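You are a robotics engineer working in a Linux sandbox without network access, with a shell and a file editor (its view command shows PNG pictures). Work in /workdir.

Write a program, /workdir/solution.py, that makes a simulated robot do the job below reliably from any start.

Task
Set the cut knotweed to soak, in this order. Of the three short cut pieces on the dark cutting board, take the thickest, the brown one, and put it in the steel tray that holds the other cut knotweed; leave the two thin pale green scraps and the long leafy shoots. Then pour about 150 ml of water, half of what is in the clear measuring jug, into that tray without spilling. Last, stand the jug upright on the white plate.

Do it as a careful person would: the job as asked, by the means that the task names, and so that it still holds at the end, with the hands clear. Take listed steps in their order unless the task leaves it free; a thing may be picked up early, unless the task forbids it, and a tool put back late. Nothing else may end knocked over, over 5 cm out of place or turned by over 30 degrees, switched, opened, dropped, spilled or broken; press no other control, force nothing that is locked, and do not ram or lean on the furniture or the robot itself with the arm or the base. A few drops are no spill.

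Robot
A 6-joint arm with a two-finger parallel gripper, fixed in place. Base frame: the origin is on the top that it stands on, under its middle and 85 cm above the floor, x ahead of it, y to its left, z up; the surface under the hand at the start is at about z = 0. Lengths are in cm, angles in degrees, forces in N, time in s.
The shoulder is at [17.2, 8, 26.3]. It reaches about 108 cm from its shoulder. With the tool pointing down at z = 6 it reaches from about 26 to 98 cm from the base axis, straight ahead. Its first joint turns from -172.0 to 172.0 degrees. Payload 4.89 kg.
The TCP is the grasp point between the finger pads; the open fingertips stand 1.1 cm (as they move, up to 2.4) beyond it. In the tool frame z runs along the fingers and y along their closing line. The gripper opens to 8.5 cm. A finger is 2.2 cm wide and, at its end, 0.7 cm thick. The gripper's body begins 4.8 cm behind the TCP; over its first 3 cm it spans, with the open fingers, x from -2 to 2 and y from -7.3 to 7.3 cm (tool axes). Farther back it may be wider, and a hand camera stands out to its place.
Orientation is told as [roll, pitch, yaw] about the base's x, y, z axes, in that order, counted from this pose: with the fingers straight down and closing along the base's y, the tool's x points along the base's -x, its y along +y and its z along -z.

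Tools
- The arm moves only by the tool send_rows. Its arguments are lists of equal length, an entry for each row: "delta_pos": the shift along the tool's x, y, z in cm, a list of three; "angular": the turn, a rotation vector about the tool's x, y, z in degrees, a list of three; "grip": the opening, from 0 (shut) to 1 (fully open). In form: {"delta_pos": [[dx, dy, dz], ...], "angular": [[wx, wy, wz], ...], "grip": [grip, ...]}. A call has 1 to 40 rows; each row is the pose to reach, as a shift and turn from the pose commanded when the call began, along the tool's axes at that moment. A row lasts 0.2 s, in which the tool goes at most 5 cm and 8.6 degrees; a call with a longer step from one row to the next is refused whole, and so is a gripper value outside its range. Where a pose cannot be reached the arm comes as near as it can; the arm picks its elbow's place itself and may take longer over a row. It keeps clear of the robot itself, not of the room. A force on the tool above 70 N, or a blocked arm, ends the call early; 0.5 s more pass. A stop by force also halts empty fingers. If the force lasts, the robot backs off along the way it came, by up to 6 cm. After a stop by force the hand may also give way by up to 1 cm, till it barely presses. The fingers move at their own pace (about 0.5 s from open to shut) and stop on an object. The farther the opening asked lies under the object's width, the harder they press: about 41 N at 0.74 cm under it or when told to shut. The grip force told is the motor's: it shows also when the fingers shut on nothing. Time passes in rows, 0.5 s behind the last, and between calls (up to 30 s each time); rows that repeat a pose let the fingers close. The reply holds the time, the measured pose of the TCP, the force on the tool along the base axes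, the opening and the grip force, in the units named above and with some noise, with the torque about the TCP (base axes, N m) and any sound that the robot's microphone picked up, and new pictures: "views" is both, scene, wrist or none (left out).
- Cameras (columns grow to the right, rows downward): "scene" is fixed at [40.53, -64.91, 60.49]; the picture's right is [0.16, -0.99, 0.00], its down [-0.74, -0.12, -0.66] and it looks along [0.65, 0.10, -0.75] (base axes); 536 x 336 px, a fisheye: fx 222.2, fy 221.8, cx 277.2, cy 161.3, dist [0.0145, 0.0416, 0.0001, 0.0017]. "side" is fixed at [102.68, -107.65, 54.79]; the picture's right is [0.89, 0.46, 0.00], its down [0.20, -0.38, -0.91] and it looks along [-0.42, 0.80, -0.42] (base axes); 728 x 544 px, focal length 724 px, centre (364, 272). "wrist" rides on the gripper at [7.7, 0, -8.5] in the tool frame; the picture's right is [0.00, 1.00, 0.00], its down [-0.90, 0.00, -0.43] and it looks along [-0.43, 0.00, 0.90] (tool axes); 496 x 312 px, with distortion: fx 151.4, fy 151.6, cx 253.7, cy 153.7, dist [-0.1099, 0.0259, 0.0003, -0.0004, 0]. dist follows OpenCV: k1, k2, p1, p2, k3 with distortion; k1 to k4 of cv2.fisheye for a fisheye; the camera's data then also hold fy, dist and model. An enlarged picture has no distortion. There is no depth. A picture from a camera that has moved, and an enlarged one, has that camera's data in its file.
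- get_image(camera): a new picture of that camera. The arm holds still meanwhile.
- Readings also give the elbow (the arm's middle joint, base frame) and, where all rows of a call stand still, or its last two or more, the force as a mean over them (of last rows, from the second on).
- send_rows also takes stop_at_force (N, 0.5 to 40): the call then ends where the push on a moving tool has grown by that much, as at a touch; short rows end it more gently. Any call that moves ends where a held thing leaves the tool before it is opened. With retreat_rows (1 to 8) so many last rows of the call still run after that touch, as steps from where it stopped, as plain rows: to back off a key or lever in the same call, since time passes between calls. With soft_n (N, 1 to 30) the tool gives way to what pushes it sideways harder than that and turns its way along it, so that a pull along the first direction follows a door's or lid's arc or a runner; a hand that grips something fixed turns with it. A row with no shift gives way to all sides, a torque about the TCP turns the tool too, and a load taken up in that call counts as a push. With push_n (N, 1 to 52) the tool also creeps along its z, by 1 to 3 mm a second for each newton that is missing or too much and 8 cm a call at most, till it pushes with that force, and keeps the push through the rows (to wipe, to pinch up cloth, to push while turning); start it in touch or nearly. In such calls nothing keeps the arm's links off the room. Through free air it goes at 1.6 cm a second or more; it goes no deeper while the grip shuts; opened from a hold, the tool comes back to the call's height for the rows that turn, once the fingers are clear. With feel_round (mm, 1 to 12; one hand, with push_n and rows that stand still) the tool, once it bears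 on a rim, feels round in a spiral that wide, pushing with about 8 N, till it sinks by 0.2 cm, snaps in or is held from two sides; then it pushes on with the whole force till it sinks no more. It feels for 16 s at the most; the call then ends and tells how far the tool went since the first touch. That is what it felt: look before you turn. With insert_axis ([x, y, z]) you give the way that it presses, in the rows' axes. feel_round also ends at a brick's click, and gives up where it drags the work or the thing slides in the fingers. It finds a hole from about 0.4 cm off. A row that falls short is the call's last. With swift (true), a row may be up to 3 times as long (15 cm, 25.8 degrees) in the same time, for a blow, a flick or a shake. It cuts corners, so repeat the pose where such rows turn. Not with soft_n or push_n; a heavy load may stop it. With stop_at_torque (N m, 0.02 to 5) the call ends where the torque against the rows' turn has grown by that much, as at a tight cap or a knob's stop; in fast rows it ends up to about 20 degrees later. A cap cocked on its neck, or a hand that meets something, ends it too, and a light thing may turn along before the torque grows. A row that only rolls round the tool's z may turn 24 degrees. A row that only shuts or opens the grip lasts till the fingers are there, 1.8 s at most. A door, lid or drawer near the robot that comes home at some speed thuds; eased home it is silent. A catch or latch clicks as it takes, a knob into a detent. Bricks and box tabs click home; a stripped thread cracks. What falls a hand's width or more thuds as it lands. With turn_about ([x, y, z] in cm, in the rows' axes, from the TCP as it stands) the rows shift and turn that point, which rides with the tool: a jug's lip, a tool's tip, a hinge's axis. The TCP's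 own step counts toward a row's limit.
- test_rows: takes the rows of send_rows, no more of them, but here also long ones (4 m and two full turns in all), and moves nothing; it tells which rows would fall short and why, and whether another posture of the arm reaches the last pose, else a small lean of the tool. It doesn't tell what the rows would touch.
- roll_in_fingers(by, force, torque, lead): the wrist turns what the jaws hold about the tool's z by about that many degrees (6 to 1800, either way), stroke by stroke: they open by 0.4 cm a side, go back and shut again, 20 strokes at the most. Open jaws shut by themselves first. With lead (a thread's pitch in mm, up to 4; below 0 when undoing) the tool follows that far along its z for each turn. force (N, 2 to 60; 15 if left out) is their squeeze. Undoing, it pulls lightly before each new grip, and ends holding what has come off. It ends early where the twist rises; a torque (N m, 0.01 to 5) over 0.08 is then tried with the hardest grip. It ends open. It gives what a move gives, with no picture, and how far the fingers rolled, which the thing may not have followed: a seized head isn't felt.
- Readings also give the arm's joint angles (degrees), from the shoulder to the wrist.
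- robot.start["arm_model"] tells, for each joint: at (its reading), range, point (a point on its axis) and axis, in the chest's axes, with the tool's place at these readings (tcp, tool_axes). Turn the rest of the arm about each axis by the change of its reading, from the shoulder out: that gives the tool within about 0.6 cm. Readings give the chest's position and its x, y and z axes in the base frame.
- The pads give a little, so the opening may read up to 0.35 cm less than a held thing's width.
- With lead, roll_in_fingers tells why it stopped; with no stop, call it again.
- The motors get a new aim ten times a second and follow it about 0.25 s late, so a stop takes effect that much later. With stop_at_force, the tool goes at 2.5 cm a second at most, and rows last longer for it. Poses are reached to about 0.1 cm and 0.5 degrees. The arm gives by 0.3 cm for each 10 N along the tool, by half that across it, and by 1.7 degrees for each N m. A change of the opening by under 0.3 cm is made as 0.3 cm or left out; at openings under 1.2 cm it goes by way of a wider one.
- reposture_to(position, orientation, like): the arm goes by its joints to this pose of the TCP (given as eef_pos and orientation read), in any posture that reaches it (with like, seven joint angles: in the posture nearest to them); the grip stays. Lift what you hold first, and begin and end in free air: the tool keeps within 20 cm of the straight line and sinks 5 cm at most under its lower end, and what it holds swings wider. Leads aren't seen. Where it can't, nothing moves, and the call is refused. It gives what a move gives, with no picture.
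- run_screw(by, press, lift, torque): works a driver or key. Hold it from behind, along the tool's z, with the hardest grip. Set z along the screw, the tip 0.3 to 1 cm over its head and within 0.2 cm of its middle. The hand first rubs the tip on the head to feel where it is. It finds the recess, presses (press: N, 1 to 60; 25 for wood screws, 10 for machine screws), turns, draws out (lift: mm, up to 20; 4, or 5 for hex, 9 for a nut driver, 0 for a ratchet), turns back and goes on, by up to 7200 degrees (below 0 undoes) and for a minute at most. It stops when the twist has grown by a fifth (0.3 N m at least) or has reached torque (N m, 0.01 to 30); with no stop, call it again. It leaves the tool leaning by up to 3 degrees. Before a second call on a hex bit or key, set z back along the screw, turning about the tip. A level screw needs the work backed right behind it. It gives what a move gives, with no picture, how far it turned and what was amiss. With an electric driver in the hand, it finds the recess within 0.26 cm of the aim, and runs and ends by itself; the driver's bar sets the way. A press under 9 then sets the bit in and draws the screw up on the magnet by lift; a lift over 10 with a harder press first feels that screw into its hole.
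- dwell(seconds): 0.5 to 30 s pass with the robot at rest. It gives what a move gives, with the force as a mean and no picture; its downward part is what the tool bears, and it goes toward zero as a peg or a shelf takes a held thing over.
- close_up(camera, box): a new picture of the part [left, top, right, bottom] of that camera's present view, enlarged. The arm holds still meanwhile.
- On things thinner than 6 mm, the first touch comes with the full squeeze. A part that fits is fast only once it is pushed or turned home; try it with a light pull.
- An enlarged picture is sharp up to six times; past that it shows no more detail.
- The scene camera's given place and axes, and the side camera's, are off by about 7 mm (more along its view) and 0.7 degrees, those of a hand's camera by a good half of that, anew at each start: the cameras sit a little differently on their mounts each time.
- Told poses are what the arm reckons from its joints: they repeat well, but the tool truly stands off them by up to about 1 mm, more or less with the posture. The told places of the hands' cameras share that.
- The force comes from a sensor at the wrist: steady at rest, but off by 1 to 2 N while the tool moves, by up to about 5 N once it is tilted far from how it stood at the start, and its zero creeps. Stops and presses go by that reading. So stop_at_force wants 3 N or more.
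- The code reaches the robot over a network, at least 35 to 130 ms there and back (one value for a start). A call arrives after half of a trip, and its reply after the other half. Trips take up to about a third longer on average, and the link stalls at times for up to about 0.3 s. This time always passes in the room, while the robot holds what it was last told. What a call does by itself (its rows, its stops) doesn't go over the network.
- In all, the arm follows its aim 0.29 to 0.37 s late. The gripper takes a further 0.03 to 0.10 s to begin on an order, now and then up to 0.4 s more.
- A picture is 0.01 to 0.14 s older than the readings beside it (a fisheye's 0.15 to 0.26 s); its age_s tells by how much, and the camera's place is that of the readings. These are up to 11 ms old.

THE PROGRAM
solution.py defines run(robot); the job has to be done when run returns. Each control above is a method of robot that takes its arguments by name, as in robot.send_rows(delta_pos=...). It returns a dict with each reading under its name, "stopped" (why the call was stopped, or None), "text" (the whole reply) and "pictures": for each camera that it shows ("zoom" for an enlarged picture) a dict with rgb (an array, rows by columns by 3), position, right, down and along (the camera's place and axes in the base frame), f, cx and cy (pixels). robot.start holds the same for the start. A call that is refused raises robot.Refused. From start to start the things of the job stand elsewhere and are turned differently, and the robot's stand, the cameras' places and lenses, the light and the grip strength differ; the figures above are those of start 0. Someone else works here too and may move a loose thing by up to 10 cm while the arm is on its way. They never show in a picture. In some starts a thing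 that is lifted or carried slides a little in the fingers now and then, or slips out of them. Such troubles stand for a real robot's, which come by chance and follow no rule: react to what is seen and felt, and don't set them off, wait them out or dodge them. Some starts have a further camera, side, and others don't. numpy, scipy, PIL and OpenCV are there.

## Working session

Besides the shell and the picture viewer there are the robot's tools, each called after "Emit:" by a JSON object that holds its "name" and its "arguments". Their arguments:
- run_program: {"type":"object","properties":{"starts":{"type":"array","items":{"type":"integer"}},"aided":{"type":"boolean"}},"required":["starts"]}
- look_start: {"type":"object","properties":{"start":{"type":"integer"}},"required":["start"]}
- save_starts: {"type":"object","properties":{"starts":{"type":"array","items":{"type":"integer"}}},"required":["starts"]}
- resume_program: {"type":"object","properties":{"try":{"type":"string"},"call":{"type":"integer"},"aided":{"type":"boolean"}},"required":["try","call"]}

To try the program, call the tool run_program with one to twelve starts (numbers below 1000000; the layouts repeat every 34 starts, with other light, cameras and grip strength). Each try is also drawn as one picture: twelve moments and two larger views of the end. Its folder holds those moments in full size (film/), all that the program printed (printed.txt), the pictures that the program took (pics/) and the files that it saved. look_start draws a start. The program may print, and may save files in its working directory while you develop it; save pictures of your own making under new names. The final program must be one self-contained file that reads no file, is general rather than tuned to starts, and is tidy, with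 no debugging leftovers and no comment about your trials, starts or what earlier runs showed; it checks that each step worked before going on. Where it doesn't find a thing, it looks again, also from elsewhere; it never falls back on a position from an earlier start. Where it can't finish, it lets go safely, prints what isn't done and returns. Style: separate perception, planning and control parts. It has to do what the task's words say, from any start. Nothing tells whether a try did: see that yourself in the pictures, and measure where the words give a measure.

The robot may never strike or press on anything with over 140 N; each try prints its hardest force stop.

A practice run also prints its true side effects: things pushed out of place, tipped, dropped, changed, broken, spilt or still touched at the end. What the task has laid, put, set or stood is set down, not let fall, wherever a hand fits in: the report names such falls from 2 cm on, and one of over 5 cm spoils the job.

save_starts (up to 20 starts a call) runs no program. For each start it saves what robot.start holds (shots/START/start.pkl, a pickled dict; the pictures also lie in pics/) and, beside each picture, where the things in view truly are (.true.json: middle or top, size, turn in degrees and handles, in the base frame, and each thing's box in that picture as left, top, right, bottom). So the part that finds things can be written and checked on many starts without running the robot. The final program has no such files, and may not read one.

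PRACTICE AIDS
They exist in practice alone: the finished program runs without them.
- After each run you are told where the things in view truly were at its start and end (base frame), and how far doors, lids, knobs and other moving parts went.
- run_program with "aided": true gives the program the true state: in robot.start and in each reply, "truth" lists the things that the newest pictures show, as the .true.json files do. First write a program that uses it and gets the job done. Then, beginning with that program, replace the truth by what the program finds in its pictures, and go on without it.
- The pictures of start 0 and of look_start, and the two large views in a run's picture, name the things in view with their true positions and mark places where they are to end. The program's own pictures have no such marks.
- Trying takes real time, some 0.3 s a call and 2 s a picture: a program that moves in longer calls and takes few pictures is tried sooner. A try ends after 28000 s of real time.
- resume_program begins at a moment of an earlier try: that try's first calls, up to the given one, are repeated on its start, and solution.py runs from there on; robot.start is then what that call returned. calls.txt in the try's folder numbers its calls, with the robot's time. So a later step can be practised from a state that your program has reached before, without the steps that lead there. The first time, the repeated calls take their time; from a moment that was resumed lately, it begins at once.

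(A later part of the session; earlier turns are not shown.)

Emit:
{"name": "run_program", "arguments": {"starts": [103,104,106,109,111,112,113,139,141,142,144]}}

```text
start 103: the program ran to its end; ended at 238 s after 96 calls; force stops 0; side effects: none; picture: runs/036_start103/film.png
truly, at the start (base frame, cm): knotweed piece middle [67.0, -33.3, 2.6], turned -70.0 degrees; steel tray middle [79.0, -3.0, 2.6], turned -52.0 degrees; measuring jug middle [68.6, -70.7, 7.3], turned -46.0 degrees; side plate middle [38.6, -37.0, 1.0], turned -158.0 degrees; leafy tip of the slender knotweed shoot middle [59.1, -4.7, 3.4], turned 159.0 degrees; sixth length of the slender knotweed shoot middle [62.3, -6.5, 2.6], turned 152.0 degrees; fourth length of the split knotweed shoot middle [63.3, -2.4, 2.5], turned 123.0 degrees; fifth length of the stout knotweed shoot middle [62.1, -8.7, 2.7], turned 140.0 degrees; sixth length of the stout knotweed shoot middle [58.5, -5.4, 2.6], turned 136.0 degrees; fifth length of the slender knotweed shoot middle [63.9, -7.7, 2.5], turned 135.0 degrees; third length of the split knotweed shoot middle [67.0, -7.0, 2.6], turned 131.0 degrees; fifth length of the split knotweed shoot middle [61.6, 0.7, 2.4], turned 113.0 degrees; fourth length of the slender knotweed shoot middle [66.0, -9.9, 2.5], turned 135.0 degrees; fourth length of the stout knotweed shoot middle [65.5, -11.8, 2.8], turned 133.0 degrees; leafy tip of the stout knotweed shoot middle [55.1, -1.0, 2.8], turned 134.0 degrees; leafy tip of the split knotweed shoot middle [60.2, 5.1, 2.9], turned 112.0 degrees
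truly, at the end (base frame, cm): knotweed piece middle [75.7, 1.3, 2.0], turned 127.0 degrees; steel tray middle [79.1, -3.0, 2.6], turned -52.0 degrees; measuring jug middle [40.4, -37.3, 7.9], turned 13.0 degrees; side plate middle [38.6, -37.0, 1.0], turned -158.0 degrees; thin knotweed offcut middle [61.8, -20.4, 2.3], turned 126.0 degrees; knotweed stub middle [65.9, -22.1, 2.3], turned 143.0 degrees; sixth length of the stout knotweed shoot middle [58.5, -5.4, 2.6], turned 136.0 degrees; fifth length of the stout knotweed shoot middle [62.1, -8.7, 2.7], turned 140.0 degrees; cutting board middle [64.4, -14.2, 1.0], turned -51.0 degrees; leafy tip of the slender knotweed shoot middle [59.1, -4.7, 3.4], turned 159.0 degrees; fourth length of the stout knotweed shoot middle [65.5, -11.8, 2.8], turned 133.0 degrees; leafy tip of the stout knotweed shoot middle [55.1, -1.0, 2.8], turned 134.0 degrees; third length of the stout knotweed shoot middle [68.8, -15.7, 2.8], turned 130.0 degrees; sixth length of the slender knotweed shoot middle [62.3, -6.5, 2.6], turned 152.0 degrees; fifth length of the slender knotweed shoot middle [63.9, -7.7, 2.5], turned 135.0 degrees; fourth length of the slender knotweed shoot middle [66.0, -9.9, 2.5], turned 135.0 degrees
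truly, parts that move: induction plate heat dial turns from 210 (shut) to 0 (open) degrees: 210 at the start, 210 to 210 on the way, 210 at the end; top larder cabinet drawer slides from 0 (shut) to 495 (open) mm: 0 at the start, 0 to 0 on the way, 0 at the end
Done. About 149 ml are left in the jug.

start 104: the program ran to its end; ended at 238 s after 98 calls; force stops 0; side effects: none; picture: runs/036_start104/film.png
truly, at the start (base frame, cm): knotweed piece middle [52.9, -17.7, 2.6], turned 53.0 degrees; steel tray middle [82.6, -6.6, 2.6], turned -53.0 degrees; measuring jug middle [81.8, -69.4, 7.3], turned -130.0 degrees; side plate middle [60.7, -59.9, 1.0], turned 36.0 degrees; leafy tip of the split knotweed shoot middle [63.8, 1.5, 2.9], turned 112.0 degrees; fifth length of the split knotweed shoot middle [65.1, -2.9, 2.4], turned 113.0 degrees; leafy tip of the slender knotweed shoot middle [62.7, -8.2, 3.4], turned 159.0 degrees; leafy tip of the stout knotweed shoot middle [58.7, -4.5, 2.8], turned 134.0 degrees; fourth length of the split knotweed shoot middle [66.9, -5.9, 2.5], turned 123.0 degrees; sixth length of the stout knotweed shoot middle [62.0, -8.9, 2.6], turned 136.0 degrees; sixth length of the slender knotweed shoot middle [65.8, -10.0, 2.6], turned 152.0 degrees; fifth length of the stout knotweed shoot middle [65.6, -12.2, 2.7], turned 140.0 degrees; fifth length of the slender knotweed shoot middle [67.5, -11.3, 2.5], turned 135.0 degrees; third length of the split knotweed shoot middle [70.5, -10.5, 2.6], turned 131.0 degrees; fourth length of the slender knotweed shoot middle [69.6, -13.4, 2.5], turned 135.0 degrees; fourth length of the stout knotweed shoot middle [69.0, -15.4, 2.8], turned 133.0 degrees
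truly, at the end (base frame, cm): knotweed piece middle [79.1, -2.5, 2.1], turned -53.0 degrees; steel tray middle [82.6, -6.6, 2.6], turned -52.0 degrees; measuring jug middle [62.1, -59.2, 7.9], turned 40.0 degrees; side plate middle [60.7, -59.9, 1.0], turned 36.0 degrees; knotweed stub middle [69.5, -25.7, 2.3], turned 143.0 degrees; thin knotweed offcut middle [65.3, -23.9, 2.3], turned 126.0 degrees
truly, parts that move: induction plate heat dial turns from 210 (shut) to 0 (open) degrees: 210 at the start, 210 to 210 on the way, 210 at the end
Done. About 140 ml are left in the jug.

start 106: the program ran to its end; ended at 233 s after 98 calls; force stops 0; side effects: none; picture: runs/036_start106/film.png
truly, at the start (base frame, cm): knotweed piece middle [68.7, -35.5, 2.6], turned -4.0 degrees; steel tray middle [82.6, -6.6, 2.6], turned -52.0 degrees; measuring jug middle [65.4, -64.8, 7.3], turned -25.0 degrees; side plate middle [46.8, -48.7, 1.0], turned 68.0 degrees; leafy tip of the stout knotweed shoot middle [58.7, -4.5, 2.8], turned 134.0 degrees; leafy tip of the slender knotweed shoot middle [62.7, -8.2, 3.4], turned 159.0 degrees; sixth length of the stout knotweed shoot middle [62.0, -8.9, 2.6], turned 136.0 degrees; leafy tip of the split knotweed shoot middle [63.8, 1.6, 2.9], turned 112.0 degrees; fifth length of the split knotweed shoot middle [65.1, -2.9, 2.4], turned 113.0 degrees; fourth length of the split knotweed shoot middle [66.9, -5.9, 2.5], turned 123.0 degrees; fifth length of the stout knotweed shoot middle [65.6, -12.2, 2.7], turned 140.0 degrees; third length of the split knotweed shoot middle [70.5, -10.5, 2.6], turned 131.0 degrees; fourth length of the slender knotweed shoot middle [69.6, -13.4, 2.5],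 turned 135.0 degrees; fourth length of the stout knotweed shoot middle [69.0, -15.3, 2.8], turned 133.0 degrees; kitchen scale tare button middle [26.1, 0.6, 1.9], slid to -0.0 (shut 0.0, open 0.2); cutting board middle [68.0, -17.7, 1.0], turned -51.0 degrees
truly, at the end (base frame, cm): knotweed piece middle [79.0, -2.0, 2.0], turned -53.0 degrees; steel tray middle [82.6, -6.5, 2.6], turned -52.0 degrees; measuring jug middle [48.3, -48.3, 7.9], turned 30.0 degrees; side plate middle [46.8, -48.7, 1.0], turned 68.0 degrees; thin knotweed offcut middle [65.3, -23.9, 2.3], turned 126.0 degrees; knotweed stub middle [69.5, -25.7, 2.3], turned 143.0 degrees
truly, parts that move: kitchen scale tare button slides from 0 (shut) to 2 (open) mm: -0 at the start, -0 to -0 on the way, -0 at the end; induction plate heat dial turns from 210 (shut) to 0 (open) degrees: 210 at the start, 210 to 210 on the way, 210 at the end
Done. About 152 ml are left in the jug.

start 109: the program ran to its end; ended at 236 s after 97 calls; force stops 0; side effects: none; picture: runs/036_start109/film.png
truly, at the start (base frame, cm): knotweed piece middle [53.1, -10.9, 2.6], turned 173.0 degrees; steel tray middle [75.5, 0.5, 2.6], turned -52.0 degrees; measuring jug middle [72.2, -68.1, 7.3], turned 145.0 degrees; side plate middle [32.3, -30.8, 1.0], turned 49.0 degrees; leafy tip of the stout knotweed shoot middle [51.6, 2.6, 2.8], turned 134.0 degrees; leafy tip of the slender knotweed shoot middle [55.6, -1.1, 3.4], turned 159.0 degrees; sixth length of the stout knotweed shoot middle [55.0, -1.8, 2.6], turned 136.0 degrees; leafy tip of the split knotweed shoot middle [56.7, 8.6, 2.9], turned 112.0 degrees; fifth length of the split knotweed shoot middle [58.0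, 4.2, 2.4], turned 113.0 degrees; sixth length of the slender knotweed shoot middle [58.7, -2.9, 2.6], turned 152.0 degrees; fourth length of the split knotweed shoot middle [59.8, 1.2, 2.5], turned 123.0 degrees; fifth length of the stout knotweed shoot middle [58.5, -5.1, 2.7], turned 140.0 degrees; fifth length of the slender knotweed shoot middle [60.4, -4.2, 2.5], turned 135.0 degrees; third length of the split knotweed shoot middle [63.4, -3.4, 2.6], turned 131.0 degrees; fourth length of the slender knotweed shoot middle [62.5, -6.3, 2.5], turned 135.0 degrees; fourth length of the stout knotweed shoot middle [61.9, -8.3, 2.8], turned 133.0 degrees
truly, at the end (base frame, cm): knotweed piece middle [72.0, 4.9, 2.0], turned 127.0 degrees; steel tray middle [75.5, 0.5, 2.6], turned -52.0 degrees; measuring jug middle [33.7, -30.6, 7.9], turned 9.0 degrees; side plate middle [32.3, -30.8, 1.0], turned 49.0 degrees; thin knotweed offcut middle [58.2, -16.8, 2.3], turned 126.0 degrees; knotweed stub middle [62.4, -18.6, 2.3], turned 143.0 degrees; cutting board middle [60.9, -10.6, 1.0], turned -51.0 degrees; fifth length of the stout knotweed shoot middle [58.5, -5.1, 2.7], turned 140.0 degrees; fourth length of the stout knotweed shoot middle [61.9, -8.3, 2.8], turned 133.0 degrees; sixth length of the stout knotweed shoot middle [55.0, -1.9, 2.6], turned 136.0 degrees; leafy tip of the slender knotweed shoot middle [55.6, -1.1, 3.4], turned 159.0 degrees; third length of the stout knotweed shoot middle [65.3, -12.1, 2.8], turned 130.0 degrees; sixth length of the slender knotweed shoot middle [58.7, -2.9, 2.6], turned 152.0 degrees; second length of the stout knotweed shoot middle [68.5, -16.3, 2.8], turned 127.0 degrees; fourth length of the slender knotweed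 shoot middle [62.5, -6.3, 2.5], turned 135.0 degrees; fifth length of the slender knotweed shoot middle [60.4, -4.2, 2.5], turned 135.0 degrees
truly, parts that move: induction plate heat dial turns from 210 (shut) to 0 (open) degrees: 210 at the start, 210 to 210 on the way, 210 at the end; top larder cabinet drawer slides from 0 (shut) to 495 (open) mm: 0 at the start, 0 to 0 on the way, 0 at the end
Done. About 151 ml are left in the jug.

start 111: the program ran to its end; ended at 236 s after 98 calls; force stops 0; side effects: none; picture: runs/036_start111/film.png
truly, at the start (base frame, cm): knotweed piece middle [72.6, -31.9, 2.6], turned -33.0 degrees; steel tray middle [82.6, -6.6, 2.6], turned -52.0 degrees; measuring jug middle [72.3, -79.1, 7.3], turned -19.0 degrees; side plate middle [45.6, -44.5, 1.0], turned -160.0 degrees; dish cloth middle [46.2, 21.5, 1.2], its own corners [[45.7, 31.4, 0.1], [53.9, 22.8, 2.3], [55.4, 17.3, 0.1], [43.9, 20.2, 1.2]], 50% lying open; leafy tip of the split knotweed shoot middle [63.8, 1.6, 2.9], turned 112.0 degrees; leafy tip of the stout knotweed shoot middle [58.7, -4.5, 2.8], turned 134.0 degrees; fifth length of the split knotweed shoot middle [65.1, -2.9, 2.4], turned 113.0 degrees; dial middle [50.2, 47.4, 9.4], turned to 0.0 degrees (shut 0.0, open 355.0); leafy tip of the slender knotweed shoot middle [62.7, -8.2, 3.4], turned 159.0 degrees; fourth length of the split knotweed shoot middle [66.9, -5.9, 2.5], turned 123.0 degrees; sixth length of the stout knotweed shoot middle [62.0, -8.9, 2.6], turned 136.0 degrees; kitchen timer middle [50.2, 47.4, 6.3], turned -45.0 degrees; kitchen scale middle [28.3, 10.6, 0.9], turned -45.0 degrees; fifth length of the stout knotweed shoot middle [65.6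, -12.2, 2.7], turned 140.0 degrees; third length of the split knotweed shoot middle [70.5, -10.5, 2.6], turned 131.0 degrees
truly, at the end (base frame, cm): knotweed piece middle [79.0, -2.3, 2.1], turned -53.0 degrees; steel tray middle [82.6, -6.5, 2.6], turned -52.0 degrees; measuring jug middle [47.0, -43.9, 7.9], turned 32.0 degrees; side plate middle [45.6, -44.5, 1.0], turned -160.0 degrees; thin knotweed offcut middle [65.3, -23.9, 2.3], turned 126.0 degrees; knotweed stub middle [69.5, -25.7, 2.3], turned 143.0 degrees
truly, parts that move: dial turns from 0 (shut) to 355 (open) degrees: 0 at the start, 0 to 0 on the way, 0 at the end; induction plate heat dial turns from 210 (shut) to 0 (open) degrees: 210 at the start, 210 to 210 on the way, 210 at the end; top larder cabinet drawer slides from 0 (shut) to 495 (open) mm: 0 at the start, 0 to 0 on the way, 0 at the end
Done. About 143 ml are left in the jug.

start 112: the program ran to its end; ended at 240 s after 97 calls; force stops 0; side effects: none; picture: runs/036_start112/film.png
truly, at the start (base frame, cm): knotweed piece middle [49.8, -12.7, 2.6], turned -5.0 degrees; steel tray middle [79.0, -3.0, 2.6], turned -52.0 degrees; measuring jug middle [72.9, -76.3, 7.3], turned -105.0 degrees; side plate middle [45.8, -42.5, 1.0], turned 169.0 degrees; leafy tip of the slender knotweed shoot middle [59.1, -4.7, 3.4], turned 159.0 degrees; sixth length of the stout knotweed shoot middle [58.5, -5.4, 2.6], turned 136.0 degrees; fifth length of the stout knotweed shoot middle [62.1, -8.7, 2.7], turned 140.0 degrees; leafy tip of the stout knotweed shoot middle [55.1, -1.0, 2.8], turned 134.0 degrees; fourth length of the stout knotweed shoot middle [65.5, -11.8, 2.8], turned 133.0 degrees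; fifth length of the slender knotweed shoot middle [63.9, -7.7, 2.5], turned 135.0 degrees; thin knotweed offcut middle [61.8, -20.4, 2.3], turned 126.0 degrees; fourth length of the slender knotweed shoot middle [66.0, -9.9, 2.5], turned 135.0 degrees; fourth length of the split knotweed shoot middle [63.3, -2.4, 2.5], turned 123.0 degrees; cutting board middle [64.4, -14.2, 1.0], turned -51.0 degrees; third length of the split knotweed shoot middle [67.0, -7.0, 2.6], turned 131.0 degrees; third length of the stout knotweed shoot middle [68.8, -15.6, 2.8], turned 130.0 degrees
truly, at the end (base frame, cm): knotweed piece middle [75.5, 1.4, 2.0], turned -53.0 degrees; steel tray middle [79.1, -3.0, 2.6], turned -52.0 degrees; measuring jug middle [47.2, -41.8, 7.9], turned 33.0 degrees; side plate middle [45.8, -42.5, 1.0], turned 169.0 degrees; thin knotweed offcut middle [61.8, -20.4, 2.3], turned 126.0 degrees; cutting board middle [64.4, -14.2, 1.0], turned -51.0 degrees; third length of the stout knotweed shoot middle [68.8, -15.7, 2.8], turned 130.0 degrees; fourth length of the stout knotweed shoot middle [65.5, -11.8, 2.8], turned 133.0 degrees; second length of the stout knotweed shoot middle [72.1, -19.8, 2.8], turned 127.0 degrees; fifth length of the stout knotweed shoot middle [62.1, -8.7, 2.7], turned 140.0 degrees
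truly, parts that move: induction plate heat dial turns from 210 (shut) to 0 (open) degrees: 210 at the start, 210 to 210 on the way, 210 at the end; top larder cabinet drawer slides from 0 (shut) to 495 (open) mm: 0 at the start, 0 to 0 on the way, 0 at the end
Done. About 151 ml are left in the jug.

start 113: the program ran to its end; ended at 228 s after 97 calls; force stops 0; side effects: none; picture: runs/036_start113/film.png
truly, at the start (base frame, cm): knotweed piece middle [52.0, -14.0, 2.6], turned -32.0 degrees; steel tray middle [79.0, -3.0, 2.6], turned -52.0 degrees; measuring jug middle [73.5, -57.7, 7.3], turned -43.0 degrees; side plate middle [42.2, -46.0, 1.0], turned 158.0 degrees
truly, at the end (base frame, cm): knotweed piece middle [75.6, 1.2, 2.1], turned -52.0 degrees; steel tray middle [79.1, -3.0, 2.6], turned -52.0 degrees; measuring jug middle [43.5, -45.5, 7.9], turned 25.0 degrees; side plate middle [42.2, -46.0, 1.0], turned 158.0 degrees; thin knotweed offcut middle [61.8, -20.4, 2.3], turned 126.0 degrees; knotweed stub middle [65.9, -22.1, 2.3], turned 143.0 degrees
truly, parts that move: induction plate heat dial turns from 210 (shut) to 0 (open) degrees: 210 at the start, 210 to 210 on the way, 210 at the end
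Done. About 144 ml are left in the jug.

start 139: the program ran to its end; ended at 246 s after 97 calls; force stops 0; side effects: none; picture: runs/036_start139/film.png
truly, at the start (base frame, cm): knotweed piece middle [52.8, -13.0, 2.6], turned 124.0 degrees; steel tray middle [79.0, -3.0, 2.6], turned -52.0 degrees; measuring jug middle [73.6, -62.1, 7.3], turned -121.0 degrees; side plate middle [31.6, -31.6, 1.0], turned 165.0 degrees; thin knotweed offcut middle [61.8, -20.4, 2.3], turned 126.0 degrees; fourth length of the stout knotweed shoot middle [65.5, -11.8, 2.8], turned 133.0 degrees; knotweed stub middle [65.9, -22.1, 2.3], turned 143.0 degrees; third length of the stout knotweed shoot middle [68.8, -15.6, 2.8], turned 130.0 degrees; fifth length of the stout knotweed shoot middle [62.1, -8.7, 2.7], turned 140.0 degrees; third length of the slender knotweed shoot middle [69.1, -13.3, 2.6], turned 130.0 degrees; fourth length of the slender knotweed shoot middle [66.0, -9.9, 2.5], turned 135.0 degrees; cutting board middle [64.4, -14.2, 1.0], turned -51.0 degrees; second length of the stout knotweed shoot middle [72.1, -19.8, 2.8], turned 127.0 degrees; fifth length of the slender knotweed shoot middle [63.9, -7.7, 2.5], turned 135.0 degrees; leafy tip of the slender knotweed shoot middle [59.1, -4.7, 3.4], turned 159.0 degrees; sixth length of the slender knotweed shoot middle [62.3, -6.5, 2.6], turned 152.0 degrees
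truly, at the end (base frame, cm): knotweed piece middle [75.9, 1.3, 2.0], turned -51.0 degrees; steel tray middle [79.1, -3.0, 2.6], turned -52.0 degrees; measuring jug middle [33.3, -31.6, 7.9], turned 9.0 degrees; side plate middle [31.6, -31.6, 1.0], turned 165.0 degrees; thin knotweed offcut middle [61.8, -20.4, 2.3], turned 126.0 degrees; knotweed stub middle [65.9, -22.1, 2.3], turned 143.0 degrees; sixth length of the stout knotweed shoot middle [58.5, -5.4, 2.6], turned 136.0 degrees; leafy tip of the slender knotweed shoot middle [59.1, -4.7, 3.4], turned 159.0 degrees; fifth length of the stout knotweed shoot middle [62.1, -8.7, 2.7], turned 140.0 degrees; cutting board middle [64.4, -14.2, 1.0], turned -51.0 degrees; fourth length of the stout knotweed shoot middle [65.5, -11.8, 2.8], turned 133.0 degrees; leafy tip of the stout knotweed shoot middle [55.1, -1.0, 2.8], turned 134.0 degrees; third length of the stout knotweed shoot middle [68.8, -15.7, 2.8], turned 130.0 degrees; second length of the stout knotweed shoot middle [72.1, -19.8, 2.8], turned 127.0 degrees; third length of the split knotweed shoot middle [67.0, -7.0, 2.6], turned 131.0 degrees; fourth length of the split knotweed shoot middle [63.3, -2.4, 2.5], turned 123.0 degrees
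truly, parts that move: induction plate heat dial turns from 210 (shut) to 0 (open) degrees: 210 at the start, 210 to 210 on the way, 210 at the end
Done. About 142 ml are left in the jug.

start 141: the program ran to its end; ended at 224 s after 96 calls; force stops 0; side effects: spilled 10 ml or g; something was spilt; picture: runs/036_start141/film.png
truly, at the start (base frame, cm): knotweed piece middle [53.7, -9.8, 2.6], turned 23.0 degrees; steel tray middle [79.0, -3.0, 2.6], turned -52.0 degrees; measuring jug middle [69.7, -59.4, 7.3], turned 119.0 degrees; side plate middle [44.9, -41.9, 1.0], turned 52.0 degrees
truly, at the end (base frame, cm): knotweed piece middle [75.5, 1.1, 2.1], turned -52.0 degrees; steel tray middle [79.1, -3.0, 2.6], turned -52.0 degrees; measuring jug middle [46.1, -41.2, 7.9], turned 30.0 degrees; side plate middle [44.9, -41.9, 1.0], turned 52.0 degrees; thin knotweed offcut middle [61.8, -20.4, 2.3], turned 126.0 degrees; knotweed stub middle [65.9, -22.1, 2.3], turned 143.0 degrees; cutting board middle [64.4, -14.2, 1.0], turned -51.0 degrees; fourth length of the stout knotweed shoot middle [65.5, -11.8, 2.8], turned 133.0 degrees; third length of the stout knotweed shoot middle [68.8, -15.7, 2.8], turned 130.0 degrees
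truly, parts that move: induction plate heat dial turns from 210 (shut) to 0 (open) degrees: 210 at the start, 210 to 210 on the way, 210 at the end
Done. About 147 ml are left in the jug.

start 142: the program ran to its end; ended at 189 s after 78 calls; force stops 0; side effects: none; picture: runs/036_start142/film.png
truly, at the start (base frame, cm): knotweed piece middle [71.3, -26.8, 2.6], turned -166.0 degrees; steel tray middle [75.5, 0.5, 2.6], turned -53.0 degrees; measuring jug middle [57.2, -59.6, 7.3], turned 42.0 degrees; side plate middle [36.9, -38.3, 1.0], turned 79.0 degrees; thin knotweed offcut middle [58.2, -16.9, 2.3], turned 126.0 degrees; knotweed stub middle [62.4, -18.6, 2.3], turned 143.0 degrees; second length of the stout knotweed shoot middle [68.5, -16.3, 2.8], turned 127.0 degrees; third length of the stout knotweed shoot middle [65.2, -12.1, 2.8], turned 130.0 degrees; cutting board middle [60.9, -10.7, 1.0], turned -51.0 degrees; fourth length of the stout knotweed shoot middle [61.9, -8.3, 2.8], turned 133.0 degrees; butt end of the stout knotweed shoot middle [73.8, -21.6, 2.8], turned 141.0 degrees; second length of the slender knotweed shoot middle [69.7, -14.6, 2.7], turned 131.0 degrees; fifth length of the stout knotweed shoot middle [58.5, -5.1, 2.7], turned 140.0 degrees; third length of the slender knotweed shoot middle [65.6, -9.8, 2.6], turned 130.0 degrees; fourth length of the slender knotweed shoot middle [62.5, -6.4, 2.5], turned 135.0 degrees; leafy tip of the slender knotweed shoot middle [55.6, -1.2, 3.4], turned 159.0 degrees
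truly, at the end (base frame, cm): knotweed piece middle [72.0, 4.9, 2.0], turned 128.0 degrees; steel tray middle [75.5, 0.5, 2.6], turned -52.0 degrees; measuring jug middle [38.5, -38.2, 7.9], turned 12.0 degrees; side plate middle [36.9, -38.3, 1.0], turned 79.0 degrees; thin knotweed offcut middle [58.2, -16.9, 2.3], turned 126.0 degrees; knotweed stub middle [62.4, -18.6, 2.3], turned 143.0 degrees; cutting board middle [60.9, -10.7, 1.0], turned -51.0 degrees; fourth length of the stout knotweed shoot middle [61.9, -8.3, 2.8], turned 133.0 degrees; fifth length of the stout knotweed shoot middle [58.5, -5.1, 2.7], turned 140.0 degrees; third length of the stout knotweed shoot middle [65.2, -12.1, 2.8], turned 130.0 degrees; sixth length of the stout knotweed shoot middle [55.0, -1.9, 2.6], turned 136.0 degrees; second length of the stout knotweed shoot middle [68.5, -16.3, 2.8], turned 127.0 degrees; leafy tip of the slender knotweed shoot middle [55.6, -1.2, 3.4], turned 159.0 degrees
truly, parts that move: induction plate heat dial turns from 210 (shut) to 0 (open) degrees: 210 at the start, 210 to 210 on the way, 210 at the end
Done. About 159 ml are left in the jug.

start 144: the program ran to its end; ended at 226 s after 96 calls; force stops 0; side effects: none; picture: runs/036_start144/film.png
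truly, at the start (base frame, cm): knotweed piece middle [58.8, -23.8, 2.6], turned 101.0 degrees; steel tray middle [75.5, 0.5, 2.6], turned -52.0 degrees; measuring jug middle [70.5, -62.5, 7.3], turned 128.0 degrees; side plate middle [44.4, -46.2, 1.0], turned 127.0 degrees; thin knotweed offcut middle [58.2, -16.8, 2.3], turned 126.0 degrees; leafy tip of the slender knotweed shoot middle [55.6, -1.1, 3.4], turned 159.0 degrees; fifth length of the stout knotweed shoot middle [58.5, -5.1, 2.7], turned 140.0 degrees; sixth length of the stout knotweed shoot middle [55.0, -1.8, 2.6], turned 136.0 degrees; fourth length of the stout knotweed shoot middle [61.9, -8.3, 2.8], turned 133.0 degrees; knotweed stub middle [62.4, -18.6, 2.3], turned 143.0 degrees; sixth length of the slender knotweed shoot middle [58.7, -2.9, 2.6], turned 152.0 degrees; leafy tip of the stout knotweed shoot middle [51.6, 2.6, 2.8], turned 134.0 degrees; fifth length of the slender knotweed shoot middle [60.4, -4.2, 2.5], turned 135.0 degrees; cutting board middle [60.9, -10.6, 1.0], turned -51.0 degrees; fourth length of the slender knotweed shoot middle [62.5, -6.3, 2.5], turned 135.0 degrees; third length of the stout knotweed shoot middle [65.3, -12.1, 2.8], turned 130.0 degrees
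truly, at the end (base frame, cm): knotweed piece middle [71.9, 5.0, 2.0], turned -53.0 degrees; steel tray middle [75.5, 0.5, 2.6], turned -52.0 degrees; measuring jug middle [45.7, -45.6, 7.9], turned 28.0 degrees; side plate middle [44.4, -46.2, 1.0], turned 127.0 degrees; thin knotweed offcut middle [58.2, -16.8, 2.3], turned 126.0 degrees; knotweed stub middle [62.4, -18.6, 2.3], turned 143.0 degrees
truly, parts that move: induction plate heat dial turns from 210 (shut) to 0 (open) degrees: 210 at the start, 210 to 210 on the way, 210 at the end
Done. About 157 ml are left in the jug.
```

View /workdir/runs/036_start141/film.png

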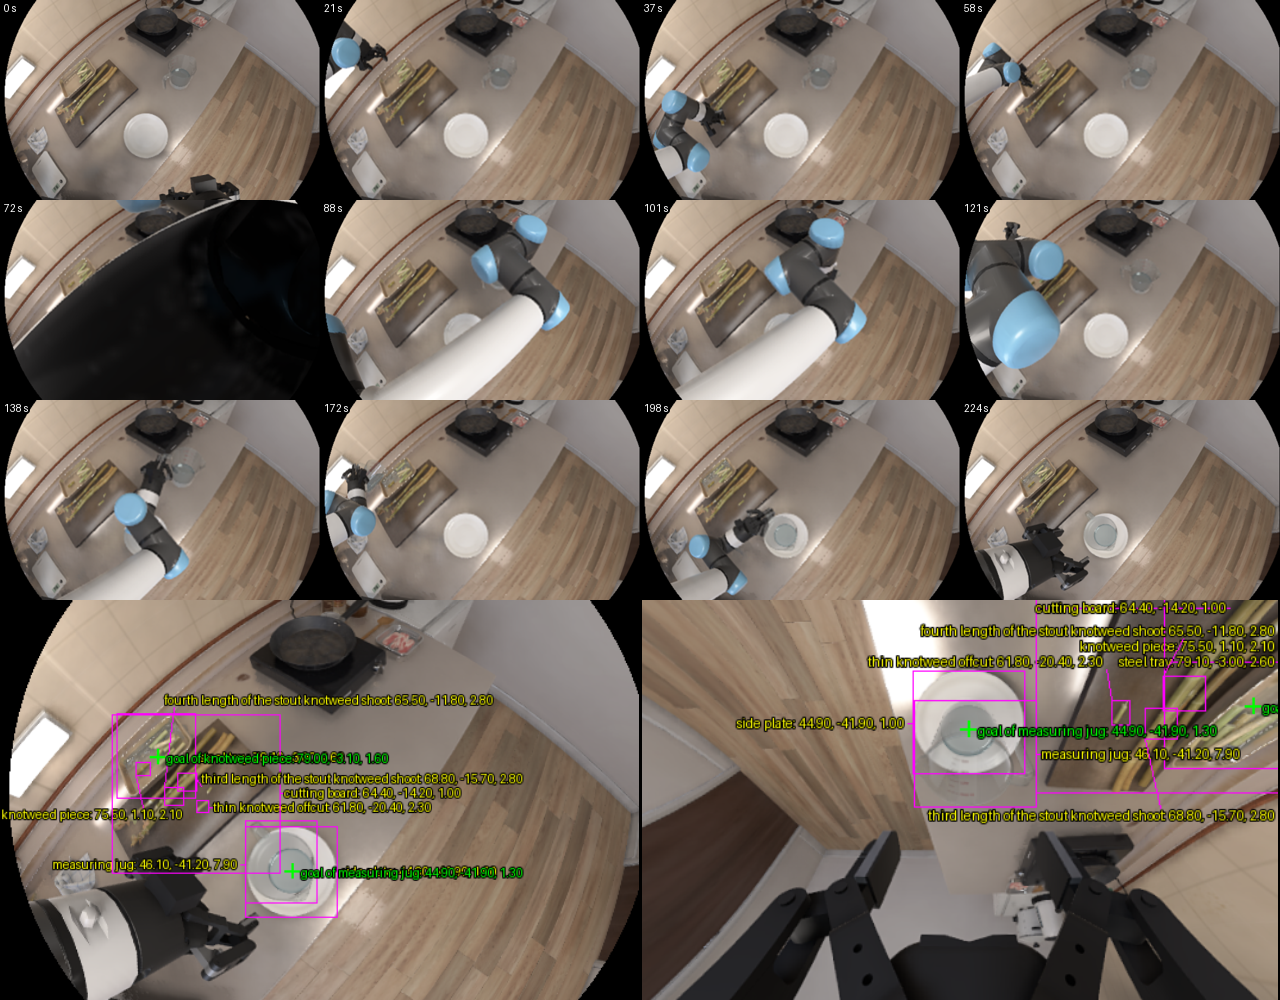

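```bash
cd /workdir && ls runs/036_start141 runs/036_start141/film runs/036_start141/pics | head -120; cat runs/036_start141/printed.txt; cut -c1-170 runs/036_start141/calls.txt; ls src; wc -l src/*
```

```text
runs/036_start141:
calls.txt
film
film.png
pics
printed.txt
solution.py

runs/036_start141/film:
00_0s.png
01_21s.png
02_37s.png
03_58s.png
04_72s.png
05_88s.png
06_101s.png
07_121s.png
08_138s.png
09_172s.png
10_198s.png
11_224s.png

runs/036_start141/pics:
000_scene.json
000_scene.png
000_side.json
000_side.png
000_wrist.json
000_wrist.png
002_wrist.json
002_wrist.png
005_zoom.json
005_zoom.png
007_zoom.json
007_zoom.png
010_zoom.json
010_zoom.png
012_zoom.json
012_zoom.png
016_zoom.json
016_zoom.png
019_zoom.json
019_zoom.png
022_zoom.json
022_zoom.png
031_wrist.json
031_wrist.png
043_zoom.json
043_zoom.png
045_wrist.json
045_wrist.png
048_wrist.json
048_wrist.png
050_zoom.json
050_zoom.png
053_zoom.json
053_zoom.png
055_zoom.json
055_zoom.png
058_wrist.json
058_wrist.png
074_zoom.json
074_zoom.png
077_zoom.json
077_zoom.png
079_zoom.json
079_zoom.png
085_wrist.json
085_wrist.png
093_wrist.json
093_wrist.png
104_wrist.json
104_wrist.png
117_zoom.json
117_zoom.png
119_zoom.json
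119_zoom.png
122_zoom.json
122_zoom.png
Done. About 147 ml are left in the jug.
1 3.3 s send_rows
2 3.4 s get_image
3 5.7 s send_rows
4 5.7 s close_up
5 9.4 s send_rows
6 9.5 s close_up
7 11.6 s send_rows
8 11.7 s close_up
9 15.2 s send_rows
10 15.3 s close_up
11 20.6 s send_rows
12 22.1 s send_rows
13 22.2 s close_up
14 29.3 s send_rows
15 29.4 s close_up
16 31.3 s send_rows
17 32.9 s send_rows
18 32.9 s close_up
19 34.3 s send_rows
20 36.8 s send_rows
21 38.9 s send_rows
22 40.0 s send_rows
23 41.4 s send_rows
24 45.5 s send_rows
25 45.5 s get_image
26 46.9 s send_rows
27 52.0 s send_rows
28 53.3 s send_rows
29 56.4 s send_rows
30 58.3 s send_rows
31 60.0 s send_rows
32 61.6 s send_rows
33 65.3 s send_rows
34 65.3 s close_up
35 68.9 s send_rows
36 69.0 s get_image
37 71.5 s send_rows
38 71.5 s get_image
39 74.3 s send_rows
40 74.3 s close_up
41 77.7 s send_rows
42 77.7 s close_up
43 80.0 s send_rows
44 80.1 s close_up
45 82.8 s send_rows
46 82.8 s get_image
47 84.0 s send_rows
48 87.9 s send_rows
49 90.2 s send_rows
50 92.0 s send_rows
51 93.3 s send_rows
52 98.0 s send_rows
53 101.0 s send_rows
54 103.1 s send_rows
55 105.3 s send_rows
56 106.4 s send_rows
57 110.9 s send_rows
58 111.0 s close_up
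59 114.3 s send_rows
60 114.3 s close_up
61 116.7 s send_rows
62 116.7 s close_up
63 120.8 s send_rows
64 122.3 s reposture_to
65 125.4 s send_rows
66 126.8 s send_rows
67 126.8 s get_image
68 128.6 s send_rows
69 132.3 s send_rows
70 134.6 s send_rows
71 138.1 s send_rows
72 144.7 s send_rows
73 144.8 s get_image
74 152.8 s send_rows
75 161.8 s send_rows
76 166.7 s send_rows
77 172.3 s dwell
78 177.8 s send_rows
79 185.1 s send_rows
80 185.1 s get_image
81 191.3 s send_rows
82 193.8 s send_rows
83 198.1 s send_rows
84 200.4 s send_rows
85 202.5 s send_rows
86 204.0 s send_rows
87 208.2 s send_rows
88 209.7 s reposture_to
89 214.2 s send_rows
90 216.0 s send_rows
91 216.0 s close_up
92 219.4 s send_rows
93 219.4 s close_up
94 221.8 s send_rows
95 221.8 s close_up
96 223.7 s send_rows
a_geometry.py
b1_calib.py
b2_edges.py
b3_jug.py
b4_things.py
c_kin.py
c_plan.py
d_control.py
e_job.py
  153 src/a_geometry.py
   89 src/b1_calib.py
  111 src/b2_edges.py
  160 src/b3_jug.py
  231 src/b4_things.py
  138 src/c_kin.py
  222 src/c_plan.py
  152 src/d_control.py
  448 src/e_job.py
 1704 total
```

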